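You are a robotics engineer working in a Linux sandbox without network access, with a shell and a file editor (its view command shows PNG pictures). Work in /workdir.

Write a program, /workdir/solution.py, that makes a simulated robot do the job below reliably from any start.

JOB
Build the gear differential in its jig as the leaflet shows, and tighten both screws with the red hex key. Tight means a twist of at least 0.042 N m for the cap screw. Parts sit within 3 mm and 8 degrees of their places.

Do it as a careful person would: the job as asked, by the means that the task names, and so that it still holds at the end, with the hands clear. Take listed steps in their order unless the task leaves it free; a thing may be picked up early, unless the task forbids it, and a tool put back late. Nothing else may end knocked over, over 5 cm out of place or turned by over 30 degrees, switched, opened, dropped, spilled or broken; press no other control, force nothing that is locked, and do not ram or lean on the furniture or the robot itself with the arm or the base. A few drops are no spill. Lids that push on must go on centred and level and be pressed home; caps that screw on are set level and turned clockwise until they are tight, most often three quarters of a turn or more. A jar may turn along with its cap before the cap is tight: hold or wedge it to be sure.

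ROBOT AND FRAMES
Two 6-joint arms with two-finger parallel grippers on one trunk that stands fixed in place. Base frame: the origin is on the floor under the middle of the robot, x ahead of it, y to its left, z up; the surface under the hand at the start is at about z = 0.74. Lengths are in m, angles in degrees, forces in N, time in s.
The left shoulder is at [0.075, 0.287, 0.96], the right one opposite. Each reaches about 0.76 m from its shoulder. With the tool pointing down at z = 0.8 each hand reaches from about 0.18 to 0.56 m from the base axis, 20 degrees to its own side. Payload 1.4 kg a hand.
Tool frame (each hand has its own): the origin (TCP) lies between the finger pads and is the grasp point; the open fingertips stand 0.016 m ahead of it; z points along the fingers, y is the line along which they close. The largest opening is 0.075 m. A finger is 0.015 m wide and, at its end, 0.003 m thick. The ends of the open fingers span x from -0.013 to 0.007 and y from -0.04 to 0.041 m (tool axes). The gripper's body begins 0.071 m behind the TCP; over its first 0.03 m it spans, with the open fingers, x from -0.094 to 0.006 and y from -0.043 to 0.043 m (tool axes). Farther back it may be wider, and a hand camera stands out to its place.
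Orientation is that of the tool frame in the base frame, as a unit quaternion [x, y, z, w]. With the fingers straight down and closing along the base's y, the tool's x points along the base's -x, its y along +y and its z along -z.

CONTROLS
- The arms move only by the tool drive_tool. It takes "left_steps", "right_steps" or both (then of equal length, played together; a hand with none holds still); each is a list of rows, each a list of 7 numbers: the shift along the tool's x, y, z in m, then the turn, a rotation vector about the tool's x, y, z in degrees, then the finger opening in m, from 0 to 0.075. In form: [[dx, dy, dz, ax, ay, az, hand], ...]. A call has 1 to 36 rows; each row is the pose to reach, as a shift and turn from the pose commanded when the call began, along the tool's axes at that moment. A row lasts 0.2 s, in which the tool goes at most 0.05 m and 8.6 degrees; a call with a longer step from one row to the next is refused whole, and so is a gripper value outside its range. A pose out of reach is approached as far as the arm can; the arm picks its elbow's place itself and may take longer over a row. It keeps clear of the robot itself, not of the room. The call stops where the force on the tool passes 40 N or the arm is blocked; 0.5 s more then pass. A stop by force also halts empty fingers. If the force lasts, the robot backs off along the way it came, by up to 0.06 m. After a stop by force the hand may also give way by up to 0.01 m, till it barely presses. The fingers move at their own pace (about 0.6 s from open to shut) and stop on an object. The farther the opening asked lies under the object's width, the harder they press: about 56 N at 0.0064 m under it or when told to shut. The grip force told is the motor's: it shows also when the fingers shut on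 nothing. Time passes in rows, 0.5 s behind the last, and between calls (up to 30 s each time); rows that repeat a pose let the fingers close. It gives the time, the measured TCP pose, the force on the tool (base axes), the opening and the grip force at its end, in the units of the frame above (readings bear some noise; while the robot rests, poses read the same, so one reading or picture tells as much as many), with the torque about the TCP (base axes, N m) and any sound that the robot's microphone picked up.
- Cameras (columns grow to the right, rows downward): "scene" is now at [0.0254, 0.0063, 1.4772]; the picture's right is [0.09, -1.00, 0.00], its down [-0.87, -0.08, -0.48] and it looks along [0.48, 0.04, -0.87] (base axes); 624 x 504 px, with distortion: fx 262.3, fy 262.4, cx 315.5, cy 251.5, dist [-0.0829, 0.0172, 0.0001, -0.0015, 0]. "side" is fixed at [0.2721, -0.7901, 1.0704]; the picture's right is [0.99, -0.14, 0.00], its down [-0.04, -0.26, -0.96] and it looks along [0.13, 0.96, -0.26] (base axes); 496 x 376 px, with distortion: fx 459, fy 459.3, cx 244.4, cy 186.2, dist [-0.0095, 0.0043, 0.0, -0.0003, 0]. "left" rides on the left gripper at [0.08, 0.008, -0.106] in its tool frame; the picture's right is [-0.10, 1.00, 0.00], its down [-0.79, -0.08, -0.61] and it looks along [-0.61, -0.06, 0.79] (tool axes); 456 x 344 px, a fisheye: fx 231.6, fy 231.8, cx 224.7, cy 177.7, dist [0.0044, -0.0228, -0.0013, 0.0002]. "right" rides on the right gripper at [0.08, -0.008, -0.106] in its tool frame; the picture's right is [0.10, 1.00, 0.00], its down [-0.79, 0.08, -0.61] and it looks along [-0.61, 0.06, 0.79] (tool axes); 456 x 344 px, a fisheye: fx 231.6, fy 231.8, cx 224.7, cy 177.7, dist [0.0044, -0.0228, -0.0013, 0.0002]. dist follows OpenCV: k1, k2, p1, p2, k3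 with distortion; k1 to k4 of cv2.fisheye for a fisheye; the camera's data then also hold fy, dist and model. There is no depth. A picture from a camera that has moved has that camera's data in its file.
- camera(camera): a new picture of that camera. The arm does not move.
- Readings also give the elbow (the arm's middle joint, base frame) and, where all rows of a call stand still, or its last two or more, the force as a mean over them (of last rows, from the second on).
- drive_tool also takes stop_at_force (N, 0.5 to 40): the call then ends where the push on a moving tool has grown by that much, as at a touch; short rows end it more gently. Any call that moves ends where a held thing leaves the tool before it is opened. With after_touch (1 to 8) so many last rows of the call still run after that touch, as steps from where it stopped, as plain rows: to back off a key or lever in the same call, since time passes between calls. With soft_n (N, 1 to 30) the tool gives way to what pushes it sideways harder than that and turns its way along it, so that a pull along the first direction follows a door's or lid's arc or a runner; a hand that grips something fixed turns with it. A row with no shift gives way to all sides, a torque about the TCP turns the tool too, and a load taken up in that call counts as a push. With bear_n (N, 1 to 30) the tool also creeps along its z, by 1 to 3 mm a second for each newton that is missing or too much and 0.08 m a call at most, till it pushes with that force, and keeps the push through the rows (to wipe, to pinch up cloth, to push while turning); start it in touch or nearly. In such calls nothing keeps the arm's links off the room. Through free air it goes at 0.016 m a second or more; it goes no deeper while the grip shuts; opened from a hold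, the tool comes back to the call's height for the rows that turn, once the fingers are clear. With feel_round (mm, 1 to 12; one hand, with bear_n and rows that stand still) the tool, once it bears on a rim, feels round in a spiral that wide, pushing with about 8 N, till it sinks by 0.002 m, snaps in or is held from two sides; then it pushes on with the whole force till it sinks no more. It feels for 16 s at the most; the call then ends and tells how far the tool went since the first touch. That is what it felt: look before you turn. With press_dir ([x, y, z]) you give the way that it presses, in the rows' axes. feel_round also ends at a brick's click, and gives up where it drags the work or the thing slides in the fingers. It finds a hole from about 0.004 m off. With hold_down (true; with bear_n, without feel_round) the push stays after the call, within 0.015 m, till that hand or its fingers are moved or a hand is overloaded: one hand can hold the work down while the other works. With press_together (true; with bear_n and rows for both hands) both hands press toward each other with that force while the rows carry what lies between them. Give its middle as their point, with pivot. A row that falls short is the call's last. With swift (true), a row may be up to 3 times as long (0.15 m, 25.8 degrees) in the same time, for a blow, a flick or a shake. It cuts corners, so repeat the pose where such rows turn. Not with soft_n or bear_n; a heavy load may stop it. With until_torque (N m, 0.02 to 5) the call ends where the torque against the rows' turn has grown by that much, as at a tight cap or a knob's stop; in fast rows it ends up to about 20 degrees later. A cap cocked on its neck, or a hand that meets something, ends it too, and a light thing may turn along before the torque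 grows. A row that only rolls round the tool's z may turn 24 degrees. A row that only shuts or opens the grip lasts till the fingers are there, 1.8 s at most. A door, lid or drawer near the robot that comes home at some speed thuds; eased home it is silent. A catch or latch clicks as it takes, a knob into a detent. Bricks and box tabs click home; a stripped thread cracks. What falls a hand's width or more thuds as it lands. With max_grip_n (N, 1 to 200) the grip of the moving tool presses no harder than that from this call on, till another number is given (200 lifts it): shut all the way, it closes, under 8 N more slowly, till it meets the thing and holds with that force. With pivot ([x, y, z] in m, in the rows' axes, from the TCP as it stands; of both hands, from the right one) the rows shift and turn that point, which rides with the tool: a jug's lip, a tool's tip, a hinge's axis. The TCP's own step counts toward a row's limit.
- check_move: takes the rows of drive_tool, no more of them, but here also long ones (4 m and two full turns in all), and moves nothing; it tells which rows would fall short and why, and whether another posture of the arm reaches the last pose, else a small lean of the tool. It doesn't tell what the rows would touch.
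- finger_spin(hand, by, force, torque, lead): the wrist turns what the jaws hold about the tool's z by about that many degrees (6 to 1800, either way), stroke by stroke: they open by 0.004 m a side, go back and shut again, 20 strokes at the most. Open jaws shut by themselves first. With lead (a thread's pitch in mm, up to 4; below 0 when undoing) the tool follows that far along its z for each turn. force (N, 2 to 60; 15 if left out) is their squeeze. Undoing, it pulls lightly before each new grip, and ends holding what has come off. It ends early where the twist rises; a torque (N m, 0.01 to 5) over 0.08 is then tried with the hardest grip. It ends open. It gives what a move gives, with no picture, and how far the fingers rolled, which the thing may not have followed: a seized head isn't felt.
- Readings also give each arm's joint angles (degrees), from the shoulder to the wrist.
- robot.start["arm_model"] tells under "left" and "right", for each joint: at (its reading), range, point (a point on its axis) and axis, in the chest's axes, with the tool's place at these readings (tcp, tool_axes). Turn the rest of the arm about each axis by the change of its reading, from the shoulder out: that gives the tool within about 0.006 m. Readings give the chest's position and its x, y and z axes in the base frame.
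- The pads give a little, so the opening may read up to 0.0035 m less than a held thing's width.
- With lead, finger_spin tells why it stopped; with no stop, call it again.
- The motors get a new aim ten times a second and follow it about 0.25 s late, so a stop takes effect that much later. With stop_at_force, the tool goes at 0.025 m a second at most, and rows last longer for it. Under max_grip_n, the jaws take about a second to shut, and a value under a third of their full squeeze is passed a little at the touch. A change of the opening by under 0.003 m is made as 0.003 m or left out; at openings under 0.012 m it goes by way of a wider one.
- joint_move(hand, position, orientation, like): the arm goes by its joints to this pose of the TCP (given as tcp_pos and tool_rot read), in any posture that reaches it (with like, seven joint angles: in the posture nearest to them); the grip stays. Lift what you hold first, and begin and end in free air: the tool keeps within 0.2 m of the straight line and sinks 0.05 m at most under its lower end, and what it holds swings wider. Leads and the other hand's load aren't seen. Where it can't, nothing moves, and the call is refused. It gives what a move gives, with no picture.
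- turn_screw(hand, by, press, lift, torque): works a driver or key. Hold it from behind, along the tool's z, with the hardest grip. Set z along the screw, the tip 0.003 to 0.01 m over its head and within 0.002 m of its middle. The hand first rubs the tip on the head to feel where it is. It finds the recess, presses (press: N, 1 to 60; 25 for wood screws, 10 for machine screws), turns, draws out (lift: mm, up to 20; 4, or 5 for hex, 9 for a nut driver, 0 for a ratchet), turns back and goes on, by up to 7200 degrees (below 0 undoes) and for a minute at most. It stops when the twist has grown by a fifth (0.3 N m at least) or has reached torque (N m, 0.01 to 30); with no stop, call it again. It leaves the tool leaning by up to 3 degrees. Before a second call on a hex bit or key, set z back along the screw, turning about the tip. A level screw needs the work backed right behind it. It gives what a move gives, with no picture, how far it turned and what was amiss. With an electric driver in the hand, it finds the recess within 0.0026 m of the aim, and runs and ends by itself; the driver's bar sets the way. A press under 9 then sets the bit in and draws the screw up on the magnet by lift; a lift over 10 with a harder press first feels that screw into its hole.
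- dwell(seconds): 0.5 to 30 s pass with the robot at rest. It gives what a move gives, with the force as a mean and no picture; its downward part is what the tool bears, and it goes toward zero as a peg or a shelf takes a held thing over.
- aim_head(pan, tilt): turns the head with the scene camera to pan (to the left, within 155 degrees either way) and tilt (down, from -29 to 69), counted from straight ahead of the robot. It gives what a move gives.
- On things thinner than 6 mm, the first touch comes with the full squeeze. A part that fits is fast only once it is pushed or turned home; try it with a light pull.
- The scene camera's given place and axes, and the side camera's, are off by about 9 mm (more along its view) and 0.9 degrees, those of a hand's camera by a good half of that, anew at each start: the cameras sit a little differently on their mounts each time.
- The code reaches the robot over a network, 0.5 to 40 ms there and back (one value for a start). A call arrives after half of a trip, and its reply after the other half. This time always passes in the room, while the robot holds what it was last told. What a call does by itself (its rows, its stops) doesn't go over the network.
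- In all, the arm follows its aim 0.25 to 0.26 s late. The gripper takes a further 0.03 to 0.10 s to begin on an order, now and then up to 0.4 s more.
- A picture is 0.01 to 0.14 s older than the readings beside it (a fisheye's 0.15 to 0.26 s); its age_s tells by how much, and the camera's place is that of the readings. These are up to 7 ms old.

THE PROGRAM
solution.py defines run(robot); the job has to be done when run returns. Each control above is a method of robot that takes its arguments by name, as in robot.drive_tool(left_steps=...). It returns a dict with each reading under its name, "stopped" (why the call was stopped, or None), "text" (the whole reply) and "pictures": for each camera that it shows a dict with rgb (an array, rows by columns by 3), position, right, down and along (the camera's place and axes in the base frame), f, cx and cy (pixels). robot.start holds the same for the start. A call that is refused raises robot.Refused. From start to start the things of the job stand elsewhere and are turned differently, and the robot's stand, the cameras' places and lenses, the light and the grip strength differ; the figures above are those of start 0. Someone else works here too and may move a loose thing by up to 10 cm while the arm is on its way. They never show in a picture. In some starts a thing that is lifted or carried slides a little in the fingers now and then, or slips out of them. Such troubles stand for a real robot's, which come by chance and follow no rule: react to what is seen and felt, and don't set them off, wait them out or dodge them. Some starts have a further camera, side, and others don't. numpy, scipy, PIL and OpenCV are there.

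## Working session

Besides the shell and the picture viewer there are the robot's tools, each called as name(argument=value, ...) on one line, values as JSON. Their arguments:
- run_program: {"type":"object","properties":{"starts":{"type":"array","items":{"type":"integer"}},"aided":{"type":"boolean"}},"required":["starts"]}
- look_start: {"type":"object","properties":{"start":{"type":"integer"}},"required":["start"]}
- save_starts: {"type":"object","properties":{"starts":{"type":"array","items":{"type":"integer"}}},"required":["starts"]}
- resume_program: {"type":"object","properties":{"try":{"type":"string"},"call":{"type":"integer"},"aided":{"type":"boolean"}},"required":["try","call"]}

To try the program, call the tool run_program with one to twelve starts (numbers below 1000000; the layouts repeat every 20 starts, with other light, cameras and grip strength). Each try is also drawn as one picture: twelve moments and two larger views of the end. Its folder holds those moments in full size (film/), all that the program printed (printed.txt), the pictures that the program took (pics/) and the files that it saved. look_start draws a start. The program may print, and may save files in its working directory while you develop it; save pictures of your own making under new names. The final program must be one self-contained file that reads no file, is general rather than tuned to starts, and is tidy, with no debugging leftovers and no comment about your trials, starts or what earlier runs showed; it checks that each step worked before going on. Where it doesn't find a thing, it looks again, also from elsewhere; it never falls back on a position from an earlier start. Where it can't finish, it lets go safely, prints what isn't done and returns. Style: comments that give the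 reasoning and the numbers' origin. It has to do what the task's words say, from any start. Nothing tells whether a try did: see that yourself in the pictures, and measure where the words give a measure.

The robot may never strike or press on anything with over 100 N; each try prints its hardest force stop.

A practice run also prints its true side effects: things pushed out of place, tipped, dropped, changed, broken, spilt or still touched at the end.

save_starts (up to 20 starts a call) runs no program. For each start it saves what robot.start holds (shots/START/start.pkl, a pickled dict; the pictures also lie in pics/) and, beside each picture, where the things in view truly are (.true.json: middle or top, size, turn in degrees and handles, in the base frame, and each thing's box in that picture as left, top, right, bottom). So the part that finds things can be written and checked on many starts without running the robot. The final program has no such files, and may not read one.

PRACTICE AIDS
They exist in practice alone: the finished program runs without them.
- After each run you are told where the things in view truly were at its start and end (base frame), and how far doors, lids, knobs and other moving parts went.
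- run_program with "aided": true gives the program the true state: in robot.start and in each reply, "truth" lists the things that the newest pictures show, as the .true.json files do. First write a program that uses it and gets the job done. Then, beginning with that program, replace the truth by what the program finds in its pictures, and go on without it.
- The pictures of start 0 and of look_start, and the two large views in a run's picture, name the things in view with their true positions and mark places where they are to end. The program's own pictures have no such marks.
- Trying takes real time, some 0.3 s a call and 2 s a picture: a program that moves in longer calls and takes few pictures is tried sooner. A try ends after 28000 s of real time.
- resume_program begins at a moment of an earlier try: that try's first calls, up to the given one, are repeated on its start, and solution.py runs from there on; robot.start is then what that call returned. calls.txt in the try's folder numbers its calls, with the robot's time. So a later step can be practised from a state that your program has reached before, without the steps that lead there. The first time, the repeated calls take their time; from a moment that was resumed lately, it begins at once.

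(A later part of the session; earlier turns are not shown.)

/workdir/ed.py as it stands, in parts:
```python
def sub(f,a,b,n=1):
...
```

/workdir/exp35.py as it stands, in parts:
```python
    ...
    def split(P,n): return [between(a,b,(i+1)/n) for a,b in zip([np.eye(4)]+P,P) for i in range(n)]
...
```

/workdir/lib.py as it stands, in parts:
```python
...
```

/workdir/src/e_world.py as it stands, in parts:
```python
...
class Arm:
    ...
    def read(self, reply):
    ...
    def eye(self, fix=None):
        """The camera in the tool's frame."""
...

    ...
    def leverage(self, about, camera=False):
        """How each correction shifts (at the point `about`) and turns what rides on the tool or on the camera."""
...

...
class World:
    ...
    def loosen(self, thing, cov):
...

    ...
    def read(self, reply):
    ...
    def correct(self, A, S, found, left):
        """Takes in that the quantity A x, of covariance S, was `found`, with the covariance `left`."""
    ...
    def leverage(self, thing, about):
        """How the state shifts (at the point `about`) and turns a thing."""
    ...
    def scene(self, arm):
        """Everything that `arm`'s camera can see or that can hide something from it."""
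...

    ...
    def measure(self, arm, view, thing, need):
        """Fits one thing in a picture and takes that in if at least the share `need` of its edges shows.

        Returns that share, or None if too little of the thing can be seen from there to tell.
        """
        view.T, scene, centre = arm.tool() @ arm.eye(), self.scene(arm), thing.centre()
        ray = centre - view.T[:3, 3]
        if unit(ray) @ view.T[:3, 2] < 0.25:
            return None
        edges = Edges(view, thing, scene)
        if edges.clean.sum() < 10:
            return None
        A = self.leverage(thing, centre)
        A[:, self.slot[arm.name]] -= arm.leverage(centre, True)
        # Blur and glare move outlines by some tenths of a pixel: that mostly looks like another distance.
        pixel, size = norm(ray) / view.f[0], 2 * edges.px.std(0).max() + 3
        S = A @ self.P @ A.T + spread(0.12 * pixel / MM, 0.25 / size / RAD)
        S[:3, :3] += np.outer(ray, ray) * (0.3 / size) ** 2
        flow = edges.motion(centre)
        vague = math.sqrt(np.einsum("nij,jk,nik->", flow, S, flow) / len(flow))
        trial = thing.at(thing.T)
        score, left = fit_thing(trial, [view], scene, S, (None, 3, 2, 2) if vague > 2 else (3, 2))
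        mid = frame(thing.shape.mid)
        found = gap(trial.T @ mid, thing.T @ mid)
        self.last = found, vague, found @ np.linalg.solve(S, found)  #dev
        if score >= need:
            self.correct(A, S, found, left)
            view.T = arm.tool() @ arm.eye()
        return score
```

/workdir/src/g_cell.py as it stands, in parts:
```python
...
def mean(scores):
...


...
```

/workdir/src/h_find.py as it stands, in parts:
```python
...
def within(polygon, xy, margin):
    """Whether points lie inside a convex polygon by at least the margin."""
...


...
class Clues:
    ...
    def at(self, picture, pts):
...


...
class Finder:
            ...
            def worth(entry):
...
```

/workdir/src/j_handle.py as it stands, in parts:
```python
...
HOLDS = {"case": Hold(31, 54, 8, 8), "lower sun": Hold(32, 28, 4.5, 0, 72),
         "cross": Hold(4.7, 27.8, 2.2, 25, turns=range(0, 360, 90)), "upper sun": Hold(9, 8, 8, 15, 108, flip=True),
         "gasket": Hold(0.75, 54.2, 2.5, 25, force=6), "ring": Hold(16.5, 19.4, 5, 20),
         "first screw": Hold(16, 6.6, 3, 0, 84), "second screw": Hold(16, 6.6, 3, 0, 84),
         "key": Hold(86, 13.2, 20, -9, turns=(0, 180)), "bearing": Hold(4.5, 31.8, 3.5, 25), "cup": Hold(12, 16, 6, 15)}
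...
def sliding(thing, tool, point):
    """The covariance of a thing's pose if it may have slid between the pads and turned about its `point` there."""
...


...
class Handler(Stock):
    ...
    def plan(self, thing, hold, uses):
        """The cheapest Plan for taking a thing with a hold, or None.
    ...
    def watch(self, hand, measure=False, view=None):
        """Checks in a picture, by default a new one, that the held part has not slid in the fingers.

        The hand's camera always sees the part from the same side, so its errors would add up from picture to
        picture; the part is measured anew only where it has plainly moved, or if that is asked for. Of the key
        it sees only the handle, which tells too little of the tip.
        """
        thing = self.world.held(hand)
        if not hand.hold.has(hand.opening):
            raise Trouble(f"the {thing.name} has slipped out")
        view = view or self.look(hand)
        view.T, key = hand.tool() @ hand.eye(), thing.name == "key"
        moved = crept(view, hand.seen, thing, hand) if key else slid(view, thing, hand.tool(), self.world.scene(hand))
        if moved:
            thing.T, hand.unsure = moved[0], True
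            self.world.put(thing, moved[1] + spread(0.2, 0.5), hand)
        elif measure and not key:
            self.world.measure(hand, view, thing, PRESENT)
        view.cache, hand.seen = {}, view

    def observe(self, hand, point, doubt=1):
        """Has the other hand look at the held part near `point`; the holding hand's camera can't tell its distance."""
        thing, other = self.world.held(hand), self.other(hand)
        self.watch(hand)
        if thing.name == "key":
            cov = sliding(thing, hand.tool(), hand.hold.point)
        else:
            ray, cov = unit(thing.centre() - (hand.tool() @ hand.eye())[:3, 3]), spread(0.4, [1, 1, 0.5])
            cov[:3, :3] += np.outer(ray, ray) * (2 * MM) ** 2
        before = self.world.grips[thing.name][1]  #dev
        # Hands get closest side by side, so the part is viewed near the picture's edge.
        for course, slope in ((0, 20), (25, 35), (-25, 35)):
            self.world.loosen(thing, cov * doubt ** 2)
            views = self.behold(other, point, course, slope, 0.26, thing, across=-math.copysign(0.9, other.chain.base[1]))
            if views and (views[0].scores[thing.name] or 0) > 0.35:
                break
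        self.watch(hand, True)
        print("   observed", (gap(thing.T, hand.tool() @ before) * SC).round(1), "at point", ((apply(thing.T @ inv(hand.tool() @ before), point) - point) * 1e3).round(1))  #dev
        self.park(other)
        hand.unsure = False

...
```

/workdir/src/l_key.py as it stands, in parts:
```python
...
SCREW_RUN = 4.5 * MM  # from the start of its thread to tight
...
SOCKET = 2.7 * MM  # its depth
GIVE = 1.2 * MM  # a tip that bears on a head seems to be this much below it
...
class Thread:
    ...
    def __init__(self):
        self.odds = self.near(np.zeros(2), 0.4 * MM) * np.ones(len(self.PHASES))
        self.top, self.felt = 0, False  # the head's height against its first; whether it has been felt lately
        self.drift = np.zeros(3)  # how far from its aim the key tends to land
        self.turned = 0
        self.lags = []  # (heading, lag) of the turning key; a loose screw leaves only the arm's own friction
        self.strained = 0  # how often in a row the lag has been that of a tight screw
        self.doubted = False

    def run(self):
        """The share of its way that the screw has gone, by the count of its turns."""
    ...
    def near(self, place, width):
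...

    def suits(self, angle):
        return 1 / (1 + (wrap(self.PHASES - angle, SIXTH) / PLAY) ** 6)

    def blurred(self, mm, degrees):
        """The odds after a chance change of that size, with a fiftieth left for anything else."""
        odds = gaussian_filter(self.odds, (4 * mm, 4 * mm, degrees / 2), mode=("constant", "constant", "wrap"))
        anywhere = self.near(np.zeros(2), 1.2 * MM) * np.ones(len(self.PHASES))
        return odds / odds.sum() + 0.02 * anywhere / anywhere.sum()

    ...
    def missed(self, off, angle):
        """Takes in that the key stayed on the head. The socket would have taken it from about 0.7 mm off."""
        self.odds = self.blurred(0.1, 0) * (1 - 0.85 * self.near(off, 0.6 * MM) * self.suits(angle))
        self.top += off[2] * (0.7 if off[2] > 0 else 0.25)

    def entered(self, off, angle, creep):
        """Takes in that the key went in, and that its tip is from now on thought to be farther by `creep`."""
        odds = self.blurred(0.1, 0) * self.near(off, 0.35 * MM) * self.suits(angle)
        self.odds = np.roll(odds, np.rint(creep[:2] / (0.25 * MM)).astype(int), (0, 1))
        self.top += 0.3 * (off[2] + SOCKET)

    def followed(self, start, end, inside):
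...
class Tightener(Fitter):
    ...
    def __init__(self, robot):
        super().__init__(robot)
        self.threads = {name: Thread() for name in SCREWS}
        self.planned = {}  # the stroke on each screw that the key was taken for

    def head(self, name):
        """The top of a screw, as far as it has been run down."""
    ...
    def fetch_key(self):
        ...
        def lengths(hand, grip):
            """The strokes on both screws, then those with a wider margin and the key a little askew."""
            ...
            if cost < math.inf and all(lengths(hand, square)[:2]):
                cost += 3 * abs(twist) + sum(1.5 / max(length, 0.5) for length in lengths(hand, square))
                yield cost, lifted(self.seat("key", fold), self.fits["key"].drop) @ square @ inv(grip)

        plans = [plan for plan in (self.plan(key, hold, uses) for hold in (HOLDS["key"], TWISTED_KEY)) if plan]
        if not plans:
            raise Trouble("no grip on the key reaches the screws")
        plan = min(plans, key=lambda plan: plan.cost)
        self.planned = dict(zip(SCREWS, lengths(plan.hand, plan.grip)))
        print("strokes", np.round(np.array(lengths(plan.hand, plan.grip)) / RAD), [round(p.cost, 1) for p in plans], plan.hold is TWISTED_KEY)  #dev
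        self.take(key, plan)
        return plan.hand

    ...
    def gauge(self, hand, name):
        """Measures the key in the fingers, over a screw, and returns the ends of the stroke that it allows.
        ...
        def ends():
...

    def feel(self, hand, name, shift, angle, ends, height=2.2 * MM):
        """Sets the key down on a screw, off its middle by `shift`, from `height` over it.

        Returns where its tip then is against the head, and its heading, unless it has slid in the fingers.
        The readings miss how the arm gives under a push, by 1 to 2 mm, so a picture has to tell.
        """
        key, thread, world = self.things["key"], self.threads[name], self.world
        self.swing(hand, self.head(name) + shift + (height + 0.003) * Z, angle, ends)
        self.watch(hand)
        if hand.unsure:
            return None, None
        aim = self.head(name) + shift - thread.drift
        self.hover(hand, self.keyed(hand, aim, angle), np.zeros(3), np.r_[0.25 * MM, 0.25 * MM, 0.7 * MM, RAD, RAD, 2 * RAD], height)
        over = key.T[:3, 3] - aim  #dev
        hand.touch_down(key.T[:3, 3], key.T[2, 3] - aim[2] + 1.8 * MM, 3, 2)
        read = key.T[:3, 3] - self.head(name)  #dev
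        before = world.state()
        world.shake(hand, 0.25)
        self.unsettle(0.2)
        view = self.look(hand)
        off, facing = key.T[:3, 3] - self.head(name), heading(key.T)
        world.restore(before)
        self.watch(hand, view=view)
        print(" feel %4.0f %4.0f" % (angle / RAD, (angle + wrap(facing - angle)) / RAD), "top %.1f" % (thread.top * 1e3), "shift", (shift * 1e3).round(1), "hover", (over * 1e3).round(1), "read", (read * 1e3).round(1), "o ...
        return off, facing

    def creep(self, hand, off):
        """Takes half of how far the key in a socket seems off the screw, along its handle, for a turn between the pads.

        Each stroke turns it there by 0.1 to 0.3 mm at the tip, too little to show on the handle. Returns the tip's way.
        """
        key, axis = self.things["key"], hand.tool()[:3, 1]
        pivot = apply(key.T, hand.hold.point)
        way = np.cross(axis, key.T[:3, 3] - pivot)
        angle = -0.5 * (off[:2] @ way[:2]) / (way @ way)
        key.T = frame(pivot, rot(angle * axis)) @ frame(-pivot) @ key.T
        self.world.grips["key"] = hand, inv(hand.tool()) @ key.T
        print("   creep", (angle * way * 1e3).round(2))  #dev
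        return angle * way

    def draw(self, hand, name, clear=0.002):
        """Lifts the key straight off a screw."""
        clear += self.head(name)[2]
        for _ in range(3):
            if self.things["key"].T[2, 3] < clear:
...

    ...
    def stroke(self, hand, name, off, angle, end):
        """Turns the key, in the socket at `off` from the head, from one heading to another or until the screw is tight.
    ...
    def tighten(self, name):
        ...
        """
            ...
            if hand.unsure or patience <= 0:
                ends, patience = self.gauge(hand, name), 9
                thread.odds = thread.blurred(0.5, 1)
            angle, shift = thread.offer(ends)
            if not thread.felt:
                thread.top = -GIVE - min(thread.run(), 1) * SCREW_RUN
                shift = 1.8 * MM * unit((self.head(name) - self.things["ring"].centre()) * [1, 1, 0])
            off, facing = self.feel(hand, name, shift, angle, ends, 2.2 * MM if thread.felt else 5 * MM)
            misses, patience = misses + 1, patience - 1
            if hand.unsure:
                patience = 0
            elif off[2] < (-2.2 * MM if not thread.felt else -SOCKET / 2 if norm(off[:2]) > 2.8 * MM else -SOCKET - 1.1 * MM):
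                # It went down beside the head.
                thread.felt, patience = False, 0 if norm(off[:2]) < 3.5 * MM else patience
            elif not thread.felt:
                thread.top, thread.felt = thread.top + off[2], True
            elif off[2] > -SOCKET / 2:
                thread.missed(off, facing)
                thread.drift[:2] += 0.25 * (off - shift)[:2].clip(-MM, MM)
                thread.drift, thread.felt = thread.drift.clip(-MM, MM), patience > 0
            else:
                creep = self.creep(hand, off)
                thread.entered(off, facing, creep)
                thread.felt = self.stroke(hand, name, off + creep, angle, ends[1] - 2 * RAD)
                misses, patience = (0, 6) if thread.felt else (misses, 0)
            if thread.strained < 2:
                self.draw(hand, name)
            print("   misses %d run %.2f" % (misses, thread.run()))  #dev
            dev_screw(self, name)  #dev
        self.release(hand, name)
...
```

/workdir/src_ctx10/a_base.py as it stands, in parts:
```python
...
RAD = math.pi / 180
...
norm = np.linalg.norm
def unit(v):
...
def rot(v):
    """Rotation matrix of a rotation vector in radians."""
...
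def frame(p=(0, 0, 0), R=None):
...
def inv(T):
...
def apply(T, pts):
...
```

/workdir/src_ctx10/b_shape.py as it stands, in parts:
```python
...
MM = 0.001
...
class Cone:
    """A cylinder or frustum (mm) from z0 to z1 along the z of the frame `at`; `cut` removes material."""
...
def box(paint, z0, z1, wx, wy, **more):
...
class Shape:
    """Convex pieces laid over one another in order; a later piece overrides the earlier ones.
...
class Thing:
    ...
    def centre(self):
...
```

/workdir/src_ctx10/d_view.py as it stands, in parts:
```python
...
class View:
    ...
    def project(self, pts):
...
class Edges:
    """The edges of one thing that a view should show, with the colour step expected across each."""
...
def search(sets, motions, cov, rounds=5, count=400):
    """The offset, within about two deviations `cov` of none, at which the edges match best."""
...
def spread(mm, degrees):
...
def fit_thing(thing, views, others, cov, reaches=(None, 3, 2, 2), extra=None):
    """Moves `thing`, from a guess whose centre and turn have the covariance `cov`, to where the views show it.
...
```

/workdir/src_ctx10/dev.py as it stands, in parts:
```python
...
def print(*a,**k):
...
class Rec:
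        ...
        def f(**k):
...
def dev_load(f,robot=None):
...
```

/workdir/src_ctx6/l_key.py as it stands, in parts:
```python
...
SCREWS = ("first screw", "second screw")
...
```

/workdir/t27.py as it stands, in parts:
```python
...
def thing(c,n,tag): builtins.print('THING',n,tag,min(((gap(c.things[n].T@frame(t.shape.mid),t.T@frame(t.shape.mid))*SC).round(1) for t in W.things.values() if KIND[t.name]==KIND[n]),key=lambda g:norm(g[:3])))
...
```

```bash
cd /workdir && sed -n 73,130p src/d_view.py; sed -n 199,222p src/d_view.py; grep -n -i -A3 '"key"' src/c_models.py | cut -c1-200
```

```text
class Edges:
    """The edges of one thing that a view should show, with the colour step expected across each."""

    def __init__(self, view, thing, others=(), most=400):
        self.view, self.thing = view, thing
        eye = view.T[:3, 3]
        pts, tan, owner = thing.shape.outline(apply(inv(thing.T), eye))
        pts, tan = apply(thing.T, pts), tan @ thing.T[:3, :3].T
        px = view.project(pts)
        way = view.project(pts + 1e-5 * tan) - px
        # An edge seen nearly end-on tells nothing.
        ok = np.flatnonzero(view.usable(px) & (norm(way, axis=1) * norm(pts - eye, axis=1) > 0.3e-5 * view.f[0]))
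        if len(ok) > 2 * most:
            ok = ok[np.linspace(0, len(ok) - 1, 2 * most).astype(int)]
        pts, px, owner, n = pts[ok], px[ok], owner[ok], unit(way[ok] * 1e3)[:, ::-1] * [1, -1]
        scene = [thing] + [t for t in list(others) + view.own if t.name != thing.name]
        probes = view.rays(px[:, None] + np.array([-1.8, -0.15, 0.15, 1.8])[:, None] * n[:, None])
        depth, colour, which = (a.reshape((len(px), 4) + a.shape[1:]) for a in trace(scene, eye, probes.reshape(-1, 3)))
        step = colour[:, 2] - colour[:, 1]
        size = norm(step, axis=1)
        off = depth[:, 1:3] - norm(pts - eye, axis=1)[:, None]
        ok = (np.abs(off.min(1)) < 3.5 * MM) & (size > thing.shape.contrast) & (which[:, 1:3] == 0).any(1)
        # Two edges closer than the lens's blur push each other's peaks apart, so they count less.
        crowd = (norm(colour[:, 0] - colour[:, 1], axis=1) + norm(colour[:, 3] - colour[:, 2], axis=1)) / (size + 1)
        self.pts, self.px, self.n, self.owner = pts[ok], px[ok], n[ok], owner[ok]
        self.step, self.size, self.clean = unit(step[ok]), size[ok], 1 / (1 + 3 * crowd[ok] ** 2)
        self.rim = (which[ok, 1] != which[ok, 2])
        self.flow = np.stack([view.project(self.pts + 1e-5 * a) - self.px for a in np.eye(3)], -1) / 1e-5

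    def motion(self, about):
        """Pixels moved (N x 2 x 6) for a shift of the thing and a turn about the point `about`."""
        return np.concatenate([self.flow, np.cross((self.pts - about)[:, None], self.flow)], -1)

    def response(self, px, blur):
        """From about -1 to 1: how well the picture shows each edge at the pixels `px` (... x N x 2)."""
        d = self.n * max(1.2, blur)
        change = self.view.sample(px + d, blur) - self.view.sample(px - d, blur)
        fit = (change * self.step).sum(-1)
        return np.tanh(fit / (0.3 * self.size + 8)) * np.abs(fit) / (norm(change, axis=-1) + 3)

    def measure(self, reach):
        """How far across each edge the picture shows it (pixels), and how much to trust that."""
        s = np.arange(-reach - 1, reach + 1.01, 0.5)
        line = self.view.sample(self.px[:, None] + s[:, None] * self.n[:, None])
        change = line[:, 2:] - line[:, :-2]
        fit = (change * self.step[:, None]).sum(-1)
        a, b, c = fit[:, :-2], fit[:, 1:-1], fit[:, 2:]
        good = np.tanh(b / (0.15 * self.size[:, None] + 4)) * (b / (norm(change[:, 1:-1], axis=-1) + 1)) ** 2
        good = good * ((b >= a) & (b > c) & (b > 3))
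        i = (good * np.exp(-0.5 * (s[2:-2] / reach) ** 2)).argmax(1)
        j = np.arange(len(i))
        a, b, c = a[j, i], b[j, i], c[j, i]
        return s[2:-2][i] + 0.25 * ((a - c) / np.minimum(a - 2 * b + c, -1e-6)).clip(-1, 1), good[j, i] * self.clean


EDGE_NOISE = 0.6  # pixels; wider than one edge point's scatter, as neighbouring points share their errors


def fit_thing(thing, views, others, cov, reaches=(None, 3, 2, 2), extra=None):
    """Moves `thing`, from a guess whose centre and turn have the covariance `cov`, to where the views show it.

    Returns the share of its edges that the views show there and the covariance that is left.
    """
    pivot = frame(thing.shape.mid)
    guess, info = thing.T @ pivot, np.linalg.inv(cov)
    H, sets = info, []
    for reach in reaches:
        sets = [e for e in (Edges(v, thing, others) for v in views) if len(e.px) > 3]
        if not sets:
            return 0.0, cov
        now = thing.T @ pivot
        motions = [e.motion(now[:3, 3]) for e in sets]
        if reach is None:
            d = search(sets, motions, cov, 4, 200)
        else:
            J = np.concatenate([np.einsum("ni,nij->nj", e.n, m) for e, m in zip(sets, motions)])
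            r, w = (np.concatenate(a) for a in zip(*(e.measure(reach) for e in sets)))
            d, H = solve(J, r, w, info, gap(guess, now), reach)
        thing.T = nudge(now, d) @ inv(pivot)
    for e, m in zip(sets, motions):
        e.px = e.px + m @ d
    return agreement(sets), np.linalg.inv(H)
50:    "key": Shape([Cone("steel", 0, 65, 1.75), Cone("red", 65, 78.4, 5.8), box("red", 78.4, 94, 54.5, 13.2)], 1.5),
51-}
52-# The key is the one part that stands high, so its room is kept clear until it has been found.
53-KEY_ROOM = Shape([Cone("red", 8, 104, 30, at=spot(*KEY_TUBE))], 6)
```

```bash
cd /workdir && cat > t51.py <<'E'
from lib import *
import re,sys
r0=float(sys.argv[1])
S=Shape([Cone("steel", 0, 65, r0), Cone("red", 65, 78.4, 5.8), box("red", 78.4, 94, 54.5, 13.2)], 1.5)
for s in sys.argv[2:]:
    d='runs/039_start'+s;L=open(d+'/out.txt').read().split('\n');i0=[i for i,l in enumerate(L) if l.startswith('plan key')][0]
    hand=L[i0].split()[2];last=None;G=[];E=[]
    for i in range(i0,len(L)):
        l=L[i];m=re.match(r' look (\d+) (\w+)',l)
        if m and m[2]==hand: last=int(m[1])
        if l.startswith('sweep'): G.append(last)
        m=re.match(r' feel .*off \[(.*?)\]',l)
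        if m:
            o=np.array([float(x) for x in m[1].split()])
            if any('creep' in x for x in L[i+1:i+3]): E.append((last,o))
    def fit(i):
        v,th,w,tool=dev_load(d+'/v/%04d.pkl'%i);T={t.name:t for t in th};k=T['key'];k.shape=S
        ax=np.kron(np.eye(2),tool[:3,:3]);cov=sliding(k,tool,HOLDS['key'].point)*0.3**2+spread(0.6,0.8)
        t=k.at(k.T);e=Edges(v,k,th);n=(e.clean*(apply(inv(k.T),e.pts)[:,2]<0.04)).sum()
        sc,c=fit_thing(t,[v],th,cov)
        return k,k.T[:3,:3].T@(t.T[:3,3]-k.T[:3,3])*1e3,sc,n
    print('==',s,hand,re.search(r'lean \S+',L[i0])[0])
    print(' gauges',' '.join('%.1f,%.1f,%.1f(%.1f/%d)'%(*x[1],x[2],x[3]) for x in map(fit,G[:10])))
    R=[]
    for i,o in E[:24]:
        k,x,sc,n=fit(i);R.append(np.r_[-(k.T[:3,:3].T@o)[:2],x[:2]])
    if R:
        R=np.array(R);print(' entries: needed',R[:,:2].mean(0).round(2),R[:,:2].std(0).round(2),'fit',R[:,2:].mean(0).round(2),R[:,2:].std(0).round(2),'resid sd',(R[:,2:]-R[:,:2]).std(0).round(2),'n',n)
E
python3 t51.py 1.45 144 146 148 149 154 159 140 2>&1 | tail -30
```

```text
== 144 right lean 50
 gauges -1.8,0.3,-0.0(0.8/54) -1.7,0.2,0.1(0.8/50) -1.6,-0.1,-0.0(0.8/50) -0.9,0.1,0.3(0.7/33) 0.2,0.6,0.7(0.7/34) -1.6,0.6,-0.3(0.6/26) -1.2,0.7,-0.5(0.7/35)
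 entries: needed [-1.04  0.09] [0.31 0.22] fit [-1.34  0.1 ] [0.69 0.21] resid sd [0.65 0.24] n 20.03759466521609
== 146 left lean 60
 gauges -1.1,1.8,-0.1(0.7/55) -0.5,1.6,0.6(0.7/55) -0.6,2.2,0.6(0.8/55) -0.2,2.0,0.8(0.7/55) 0.2,2.2,0.6(0.8/55) -0.1,2.5,0.3(0.8/55) 0.2,2.7,0.3(0.7/55) 0.2,2.7,0.5(0.7/55) 0.1,2.7,0.4(0.7/55) 0.4,2.8,0.3(0.7/55)
== 148 left lean 60
 gauges -0.6,0.8,0.3(0.8/55) -0.4,1.6,0.4(0.8/55) -0.0,1.5,0.2(0.8/55) 0.1,1.9,0.1(0.8/55) 0.1,1.5,0.4(0.8/55) 0.2,1.9,0.4(0.8/56) 0.2,1.8,0.5(0.8/56) 0.1,2.1,0.8(0.8/55) 0.4,2.3,0.8(0.8/55) 0.5,2.3,0.6(0.8/55)
 entries: needed [0.7  1.57] [0.42 0.12] fit [0.51 1.84] [0.03 0.13] resid sd [0.45 0.26] n 49.45147615215494
== 149 left lean 60
 gauges -1.1,1.3,0.2(0.8/55) -0.8,1.4,0.1(0.7/55) -1.0,1.5,0.2(0.8/55) -0.8,1.5,0.3(0.8/55) -1.3,1.1,0.2(0.7/55) -0.7,1.4,-0.1(0.8/55) -0.4,1.6,0.0(0.8/55) -0.6,1.3,-0.2(0.8/55) -0.8,1.4,0.0(0.8/55) -0.8,1.2,0.1(0.8/55)
 entries: needed [0.6  1.46] [0.5  0.15] fit [0.58 1.44] [1.06 0.17] resid sd [1.12 0.11] n 47.2125532788147
== 154 right lean 45
 gauges -2.7,-1.0,0.3(0.7/44) -1.7,-1.4,-0.6(0.7/43) -0.9,-1.5,-0.6(0.7/43) -1.5,-2.0,-0.5(0.7/41) -1.6,-1.9,-0.5(0.7/42) -1.8,-2.0,-0.7(0.7/43) -1.3,-2.1,-0.5(0.7/42) -2.1,-1.9,-0.3(0.7/42) 2.8,-0.8,-0.9(0.7/43) -1.1,0.4,0.4(0.7/40)
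 entries: needed [-0.6  -0.11] [0.37 0.59] fit [-1.94  0.69] [0.87 0.37] resid sd [1.05 0.39] n 25.638838578963238
== 159 right lean 20
 gauges 0.9,-0.6,-0.7(0.6/55) -0.2,0.5,-0.1(0.5/53)
 entries: needed [-0.25 -0.5 ] [0.27 0.4 ] fit [-0.31  0.03] [0.45 0.29] resid sd [0.57 0.18] n 47.02677865825141
== 140 right lean 10
 gauges -1.2,0.4,0.0(0.6/52) -1.0,0.3,-0.3(0.6/53) -2.1,-0.1,-0.7(0.6/41) 1.8,0.2,-0.2(0.6/52) -0.1,-0.7,-0.2(0.5/55) -0.6,-1.0,-0.4(0.5/53) 0.9,-0.8,-0.4(0.5/48)
 entries: needed [-0.13 -0.24] [0.27 0.54] fit [ 0.12 -0.42] [1.01 0.66] resid sd [1.09 0.92] n 37.974153909462146
```

```bash
cd /workdir && python3 t51.py 1.75 144 149 154 | grep -v gauges; cat > t52.py <<'E'
from lib import *
import re,sys
SS=[Shape([Cone("steel", 0, 65, r0), Cone("red", 65, 78.4, 5.8), box("red", 78.4, 94, 54.5, 13.2)], 1.5) for r0 in (1.75,1.45,1.2)]
for s in sys.argv[1:]:
    d='runs/039_start'+s;L=open(d+'/out.txt').read().split('\n');i0=[i for i,l in enumerate(L) if l.startswith('plan key')][0]
    hand=L[i0].split()[2];G=[]
    for i in range(i0,len(L)):
        l=L[i];m=re.match(r' look (\d+) (\w+).*\|key',l)
        if m and m[2]!=hand: G.append(int(m[1]))
    R=[]
    for i in G[:8]:
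        v,th,w,tool=dev_load(d+'/v/%04d.pkl'%i);T={t.name:t for t in th};k=T['key'];row=[]
        ray=unit(k.centre()-v.T[:3,3])
        for S in SS:
            k.shape=S;cov=spread(0.7,0.8);cov[:3,:3]+=np.outer(ray,ray)*(4*MM)**2;t=k.at(k.T)
            sc,c=fit_thing(t,[v],th,cov);row+=[(t.centre()-k.centre())@ray*1e3,sc]
        R.append(row+[math.sqrt(ray@c[:3,:3]@ray)*1e3,-math.asin(ray[2])/RAD])
    print(s,hand,np.mean(R,0).round(2),np.std(R,0)[[0,2,4]].round(1))
E
python3 t52.py 140 141 143 144 146 147 148 149 152 154 159
```

```text
== 144 right lean 50
 entries: needed [-1.04  0.09] [0.31 0.22] fit [-0.79  0.  ] [0.81 0.21] resid sd [0.79 0.2 ] n 19.825385792385514
== 149 left lean 60
 entries: needed [0.6  1.46] [0.5  0.15] fit [0.02 1.36] [1.08 0.17] resid sd [1.12 0.18] n 48.5306132319868
== 154 right lean 45
 entries: needed [-0.6  -0.11] [0.37 0.59] fit [-1.13  0.52] [1.21 0.49] resid sd [1.28 0.37] n 23.815606297506363
140 right [ 3.77  0.86  3.64  0.86  3.05  0.85  1.87 36.31] [1.3 1.8 1.9]
141 right [ 1.61  0.73  0.91  0.76  0.25  0.76  2.57 31.82] [0.6 0.7 0.9]
143 right [ 3.43  0.87  3.11  0.89  2.85  0.9   1.79 34.1 ] [0.5 0.5 0.6]
144 right [ 5.08  0.86  4.65  0.87  4.08  0.85  1.94 40.39] [1.3 1.3 1.1]
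146 left [ 4.42  0.93  3.76  0.93  3.09  0.92  1.87 31.91] [0.8 0.7 0.7]
147 right [ 4.85  0.8   4.37  0.82  3.74  0.81  2.03 28.62] [1.4 1.3 1.3]
148 left [ 4.99  0.91  4.52  0.92  3.79  0.91  1.77 31.9 ] [0.8 0.5 0.5]
149 left [ 4.53  0.92  1.87  0.9   1.44  0.89  2.36 23.2 ] [1.7 0.7 0.8]
152 right [ 2.6   0.89  1.92  0.89  1.37  0.87  2.14 34.18] [0.2 0.3 0.6]
154 right [ 0.65  0.52  0.23  0.52 -0.02  0.52  2.84 43.9 ] [1.2 1.3 1.3]
159 right [ 3.39  0.76  2.39  0.76  2.1   0.74  2.41 34.62] [2.5 2.3 2.2]
```

```bash
cd /workdir && cat > t53.py <<'E'
import re,sys,glob,numpy as np
for d in sorted(glob.glob('runs/%s_*'%sys.argv[1])):
    try: L=open(d+'/out.txt').read().split('\n')
    except: continue
    R=[];lean=''
    for i,l in enumerate(L):
        if l.startswith('plan key'): lean=l.split()[2][0]+re.search(r'lean (\S+)',l)[1]
        m=re.match(r' feel +(\S+) +(\S+) top (\S+) shift \[(.*?)\] hover \[(.*?)\] read \[(.*?)\] off \[(.*?)\] drift \[(.*?)\]',l)
        if m:
            v=[np.array([float(x) for x in m[k].split()]) for k in (4,5,6,7,8)]
            if np.hypot(*v[0][:2])<1.7: R.append(np.r_[np.concatenate(v),any('creep' in x for x in L[i+1:i+3])])
    if not R: continue
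    R=np.array(R);hv=R[:,3:6];med=np.median(hv,0);e=hv[:,:2]-np.outer(hv[:,2],med[:2]/med[2]);bad=np.hypot(*e.T)>0.6
    miss=(R[:,15]==0)&(R[:,11]>-1.3)
    print(d[-3:],lean,'n',len(R),'hit %.2f'%R[:,15].mean(),'badhover %.2f z %.1f hit %.2f'%(bad.mean(),hv[bad,2].mean() if bad.any() else 0,R[bad,15].mean() if bad.any() else 0),'| land miss',(R[miss&~bad,9:11]-R[miss&~bad,:2]).mean(0).round(1),(R[miss&~bad,9:11]-R[miss&~bad,:2]).std(0).round(1),'entry',(R[R[:,15]==1,9:11]-R[R[:,15]==1,:2]).mean(0).round(1) if R[:,15].any() else '','rdz %.1f'%np.median(R[miss,8]))
E
python3 t53.py 039 2>/dev/null; grep -h "trying again\|^SKIP\|^Stopped" runs/039_start1{40,41,43,47,52,54,55,59}/out.txt | cut -c1-110 | sort | uniq -c
```

```text
140 r10 n 65 hit 0.40 badhover 0.03 z 3.1 hit 0.50 | land miss [-0.  0.] [0.7 0.5] entry [-0.  -0.1] rdz -0.8
141 r10 n 35 hit 0.74 badhover 0.03 z 1.9 hit 1.00 | land miss [-0.1  0. ] [0.8 0.3] entry [-0.1  0.1] rdz -0.9
143 r10 n 26 hit 1.00 badhover 0.04 z 1.5 hit 1.00 | land miss [nan nan] [nan nan] entry [-0.   0.1] rdz nan
144 r50 n 90 hit 0.40 badhover 0.36 z 0.7 hit 0.34 | land miss [0.1 0. ] [0.8 0.6] entry [0.1 1.1] rdz -1.0
146 l60 n 49 hit 0.00 badhover 0.06 z 2.4 hit 0.00 | land miss [ 0.  -0.1] [0.4 0.5] entry  rdz -1.0
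147 r10 n 30 hit 0.87 badhover 0.00 z 0.0 hit 0.00 | land miss [-0.1 -0. ] [0.7 0.6] entry [-0.1  0. ] rdz -0.5
148 l60 n 69 hit 0.03 badhover 0.17 z 2.1 hit 0.00 | land miss [-0.1  0.1] [0.6 0.6] entry [-0.4  1. ] rdz -0.9
149 l60 n 86 hit 0.22 badhover 0.01 z 1.3 hit 0.00 | land miss [-0.  -0.1] [0.5 0.7] entry [0.3 0.4] rdz -0.4
152 r10 n 30 hit 0.87 badhover 0.00 z 0.0 hit 0.00 | land miss [-0.6  0.7] [0.6 0.4] entry [-0.   0.1] rdz -0.8
154 r45 n 82 hit 0.51 badhover 0.01 z 1.3 hit 0.00 | land miss [ 0.1 -0.1] [0.5 0.5] entry [-0.1  0.7] rdz -1.2
155 r5 n 42 hit 0.62 badhover 0.10 z 3.2 hit 0.25 | land miss [-0.1  0.2] [0.6 0.6] entry [0.  0.2] rdz -1.5
159 r20 n 40 hit 0.80 badhover 0.05 z 2.1 hit 1.00 | land miss [ 0.3 -1. ] [0.5 0.3] entry [-0.1  0.2] rdz -1.4
      1 Stopped, as it takes too long. Not done: cup
      1 Stopped, as it takes too long. Not done: second screw tight, key back, bearing, cup
      2 no grip on the case; trying again
      4 no grip on the cup; trying again
      1 stopped in row 3 (right hand): the force on the tool passed its limit at 40 N (the readings are from after the
      1 stopped in row 6 (left hand): the held thing left the tool; the commanded pose is now the measured one; trying
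      1 stopped in row 7 (right hand): the held thing left the tool; the commanded pose is now the measured one; tryin
      1 the case does not go in; trying again
      1 the first screw does not go in; trying again
      1 the grip on the cross failed; trying again
      2 the key, as it sat in the fingers, had no room to turn the first screw; trying again
      1 the left arm fell short; trying again
      1 the second screw does not go in; trying again
```

```bash
cd /workdir && rm -rf src_ctx11 && cp -r src src_ctx11 && cat > p1.py <<'E'
from ed import sub
sub('src/e_world.py','''        S[:3, :3] += np.outer(ray, ray) * (0.3 / size) ** 2
''','''        # The key in a hand has too few sharp edges to tell its distance at all.
        S[:3, :3] += np.outer(ray, ray) * ((2 if thing.name == "key" and "key" in self.grips else 0.3) / size) ** 2
''')
sub('src/j_handle.py','''        if thing.name == "key":
            cov = sliding(thing, hand.tool(), hand.hold.point)
''','''        if thing.name == "key":
            self.sight(hand, doubt)
            cov = sliding(thing, hand.tool(), hand.hold.point)
''')
sub('src/j_handle.py','''    def observe(self, hand, point, doubt=1):
''','''    def sight(self, hand, doubt):
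        """Sets the held key's tip right from side to side, where its own hand's last picture shows the shaft's length."""
        key, view, world = self.things["key"], hand.seen, self.world
        tip, trial = key.T[:3, 3], key.at(key.T)
        side = unit(np.cross(key.T[:3, 2], tip - view.T[:3, 3]))
        print("   sight px %.0f" % norm(np.diff(view.project(apply(key.T, [0 * Z, 0.065 * Z])), axis=0)))  #dev
        if norm(np.diff(view.project(apply(key.T, [0 * Z, 0.065 * Z])), axis=0)) < 0.25 * view.f[0]:
            return
        if fit_thing(trial, [view], world.scene(hand), spread(0.8, 1))[0] > 0.55:
            world.loosen(key, spread(0.4, 0.6) * doubt ** 2)
            A = side[None] @ (world.leverage(key, tip) - np.eye(6, len(world.P)) * 0)[:3]
            A[:, world.slot[hand.name]] -= side @ hand.leverage(tip, True)[:3]
            print("   sight %.2f" % (side @ (trial.T[:3, 3] - tip) * 1e3))  #dev
            world.correct(A, A @ world.P @ A.T + (0.3 * MM) ** 2, [side @ (trial.T[:3, 3] - tip)], 0)

    def observe(self, hand, point, doubt=1):
''')
sub('src/j_handle.py','side[None] @ (world.leverage(key, tip) - np.eye(6, len(world.P)) * 0)[:3]','side[None] @ world.leverage(key, tip)[:3]')
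sub('src/j_handle.py','''Of the key
        it sees only the handle, which tells too little of the tip.''','''Of the key
        it mostly sees just the handle, which tells too little of the tip.''')
f='src/l_key.py'
sub(f,'''        self.odds = self.near(np.zeros(2), 0.4 * MM) * np.ones(len(self.PHASES))
        self.top, self.felt = 0, False  # the head's height against its first; whether it has been felt lately
''','''        self.odds = self.near(np.zeros(2), 0.6 * MM) * np.ones(len(self.PHASES))
        self.top, self.felt = 0, False  # the head's height against its first; whether it has been felt lately
        self.first = None  # the place and heading of the touch that gave that height, until another bears it out
''')
sub(f,'''    def suits(self, angle):
''','''    def within(self, place, radius):
        return 1 / (1 + (norm(self.PLACES - place[:2], axis=-1, keepdims=True) / radius) ** 8)

    def middle(self):
        odds = self.blurred(0.6, 0).sum(-1)
        return np.r_[self.PLACES[np.unravel_index(odds.argmax(), odds.shape)], 0]

    def suits(self, angle):
''')
sub(f,"anywhere = self.near(np.zeros(2), 1.2 * MM)","anywhere = self.near(np.zeros(2), 1.5 * MM)")
sub(f,'''        self.odds = self.blurred(0.1, 0) * (1 - 0.85 * self.near(off, 0.6 * MM) * self.suits(angle))
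        self.top += off[2] * (0.7 if off[2] > 0 else 0.25)
''','''        if self.first and off[2] > 0.6 * SOCKET:
            # So the touch that gave the head's height had been in the socket.
            self.odds, self.first = self.blurred(0.5, 4) * self.near(self.first[0], 0.35 * MM) * self.suits(self.first[1]), None
        self.odds = self.blurred(0.1, 0) * (1 - 0.85 * self.near(off, 0.6 * MM) * self.suits(angle))
        self.odds *= 0.1 + self.within(off, 3.4 * MM)
        self.top += off[2] * (0.9 if off[2] > 0 else 0.25)

    def fell(self, aim, off):
        """Takes in that the key went down beside the head, which is 6 mm wide."""
        self.odds = self.blurred(0.1, 0) * (1.2 - self.within(aim, 1.7 * MM)) * (1.2 - self.within(off, 3.3 * MM))
''')
sub(f,'''        self.top += 0.3 * (off[2] + SOCKET)
''','''        self.top, self.first = self.top + 0.3 * (off[2] + SOCKET), None
''')
sub(f,'''        self.planned = {}  # the stroke on each screw that the key was taken for
''','''        self.planned = {}  # the stroke on each screw that the key was taken for
        self.creeping = 0  # how far each stroke turns the key between the pads
''')
sub(f,'''        self.planned = dict(zip(SCREWS, lengths(plan.hand, plan.grip)))
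''','''        self.planned, self.creeping = dict(zip(SCREWS, lengths(plan.hand, plan.grip))), 0
''')
sub(f,"def feel(self, hand, name, shift, angle, ends, height=2.2 * MM):","def feel(self, hand, name, shift, angle, ends, height):")
sub(f,"np.r_[0.25 * MM, 0.25 * MM, 0.7 * MM, RAD, RAD, 2 * RAD], height)","np.r_[0.25 * MM, 0.25 * MM, 0.8 * MM, RAD, RAD, 2 * RAD], height)")
old=open(f).read();a=old.index('    def creep(self, hand, off):');b=old.index('    def draw(self')
sub(f,old[a:b],'''    def creep(self, hand, off=None):
        """Allows for the key's turning between the pads, and returns the tip's way.

        Each stroke turns it there by up to 0.6 mm at the tip, too little to show on the handle. So half of how far
        it seems `off` the screw in its socket, along the handle, is put down to that, and a sixth to the rate of
        it; without `off`, the key is moved on by one stroke's worth.
        """
        key, axis = self.things["key"], hand.tool()[:3, 1]
        pivot, angle = apply(key.T, hand.hold.point), self.creeping
        way = np.cross(axis, key.T[:3, 3] - pivot)
        if off is not None:
            angle = -0.5 * (off[:2] @ way[:2]) / (way @ way)
            self.creeping = np.clip(self.creeping + angle / 3, -0.5 * RAD, 0.5 * RAD)
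        key.T = frame(pivot, rot(angle * axis)) @ frame(-pivot) @ key.T
        self.world.grips["key"] = hand, inv(hand.tool()) @ key.T
        if off is not None: print("   creep", (angle * way * 1e3).round(2), "rate %.2f" % (self.creeping * 86))  #dev
        return angle * way

''')
old=open(f).read();a=old.index('            if not thread.felt:\n                thread.top = -GIVE');b=old.index('            if thread.strained < 2:\n                self.draw')
sub(f,old[a:b],'''            if not thread.felt:
                thread.top = -GIVE - min(thread.run(), 1) * SCREW_RUN
                shift = thread.middle() + 1.6 * MM * unit((self.head(name) - self.things["ring"].centre()) * [1, 1, 0])
            off, facing = self.feel(hand, name, shift, angle, ends, 2.8 * MM if thread.felt else 5 * MM)
            misses, patience = misses + 1, patience - 1
            if hand.unsure:
                patience = 0
                continue
            # Beside a screw that is nearly down, the ring lies no deeper than the socket does.
            aside = norm((off - thread.middle())[:2]) > 2.8 * MM and thread.run() > 0.55
            if off[2] < (-SOCKET / 2 if aside else -SOCKET - 1.3 * MM):
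                thread.fell(shift, off)
                patience -= 2
            elif not thread.felt:
                thread.top, thread.felt, thread.first = thread.top + off[2], True, (off, facing)
            elif off[2] > -SOCKET / 2:
                thread.missed(off, facing)
                thread.drift[:2] = (thread.drift + 0.25 * (off - shift).clip(-MM, MM))[:2].clip(-MM, MM)
            else:
                creep = self.creep(hand, off)
                thread.entered(off, facing, creep)
                inside = self.stroke(hand, name, off + creep, angle, ends[1] - 2 * RAD)
                misses, patience = (0, 7) if inside else (misses, 0)
                self.creep(hand)
''')
sub(f,'''                ends, patience = self.gauge(hand, name), 9
                thread.odds = thread.blurred(0.5, 1)
''','''                ends, patience = self.gauge(hand, name), 10
                thread.odds, thread.felt = thread.blurred(0.5, 1), False
''')
E
python3 p1.py && sed -n '/def tighten/,$p' src/l_key.py | sed -n 5,22p; for s in 140 141; do awk '/^plan key/{on=1} on' runs/039_start$s/out.txt | grep -B3 "no room" | cut -c1-150 | head -8;  python3 ks.py 039_start$s | grep -B6 "no room" | cut -c1-120 | head -8; done
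```

```text
        """
        hand, thread = self.key_hand() or self.fetch_key(), self.threads[name]
        thread.strained = misses = patience = 0
        most = max(thread.run(), 0.85) + 0.25
        while thread.strained < 2:
            if misses > 36 or thread.run() > most:
                raise Trouble(f"the {name} does not get tight")
            if hand.unsure or patience <= 0:
                ends, patience = self.gauge(hand, name), 10
                thread.odds, thread.felt = thread.blurred(0.5, 1), False
            angle, shift = thread.offer(ends)
            if not thread.felt:
                thread.top = -GIVE - min(thread.run(), 1) * SCREW_RUN
                shift = thread.middle() + 1.6 * MM * unit((self.head(name) - self.things["ring"].centre()) * [1, 1, 0])
            off, facing = self.feel(hand, name, shift, angle, ends, 2.8 * MM if thread.felt else 5 * MM)
            misses, patience = misses + 1, patience - 1
            if hand.unsure:
                patience = 0
 look 884 right flange board 0.94|jig 0.82|gear board 0.97|key 0.81 [ 0.1  0.1 -0.5  0.1 -0.   0.1] v1.1 m1 
   inspect 0: 0.82 [-0.4  0.1 -0.3 -0.   0.3 -0. ] off [ 0.7  0.7 -0.7]
  THING key placed [ 389.9 -217.6  794.4] tilt 0 yaw 92 | truth [ 0.1 -0.4  0.6] tilt 1 yaw -88
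the key, as it sat in the fingers, had no room to turn the first screw; trying again
31 a492/494 t-2.8 s-0.5,-0.5 hv0.6,0.3,2.1 rd-0.6,-1.0,-1.0 OFF -0.4,-0.7,0.1 |   c11/-132/0 r69/-45/2
32 a490/491 t-2.7 s-0.8,-0.5 hv0.2,0.6,3.4 rd-1.5,-1.4,-1.3 OFF -1.6,-0.5,0.1 |   c11/-132/0 r73/-48/3
33 a490/493 t-2.6 s-0.5,-0.5 hv0.3,0.7,2.2 rd-1.0,-1.0,-1.3 OFF -0.4,-0.7,-0.2 |   c11/-132/0 r70/-46/2
34 a486/489 t-2.7 s-0.5,-0.5 hv0.4,0.6,1.0 rd-0.5,-0.4,-0.9 OFF 0.3,-0.4,-0.0 |   c11/-132/0 r72/-50/2
observed [ 2.2 1.8 -1.2 1.8 -2. -0. ] at point [ 1.1 0.9 -1.2]
crept 0.74 [-1.3 2.3 1.8] 621
the key, as it sat in the fingers, had no room to turn the first screw; trying again
 look 947 right flange board 0.94|jig 0.76|gear board 0.92|key 0.79 [ 1.9  2.1 -3.7  0.1 -0.1 -1.5] v0.9 m15 
   inspect 0: 0.66 [ 0.4 -1.  -1.1 -1.  -0.2 -2. ] off [ 0.2 -0.4 -1.6]
  THING key placed [ 397.5 -228.7  794.4] tilt 0 yaw 93 | truth [-0.5 -0.3  0.6] tilt 0 yaw -87
the key, as it sat in the fingers, had no room to turn the first screw; trying again
13 a502/503 t-1.6 s-0.2,-0.2 hv0.4,0.6,1.5 rd-0.9,-0.3,-3.3 OFF -0.3,-0.3,-2.4 | -1.5,0.2,1.1 lag 0.6 c14/-120/0 r73/142
14 a502/503 t-1.8 s-0.2,-0.2 hv0.5,0.4,3.0 rd-0.3,-1.3,-3.4 OFF -0.4,-0.1,-2.5 | -1.1,-0.4,1.0 lag 0.4 c13/58/0 r72/141/
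crept 4.50 [ 0.3 2.5 -5.2] 795
crept 2.15 [ 1.1 0.4 -1.6] 792
observed [ 1.7 2.1 -2.5 1.8 -1.6 0.3] at point [ 0.9 1.2 -2.6]
crept 0.68 [-1.3 2.1 1. ] 788
the key, as it sat in the fingers, had no room to turn the first screw; trying again
```

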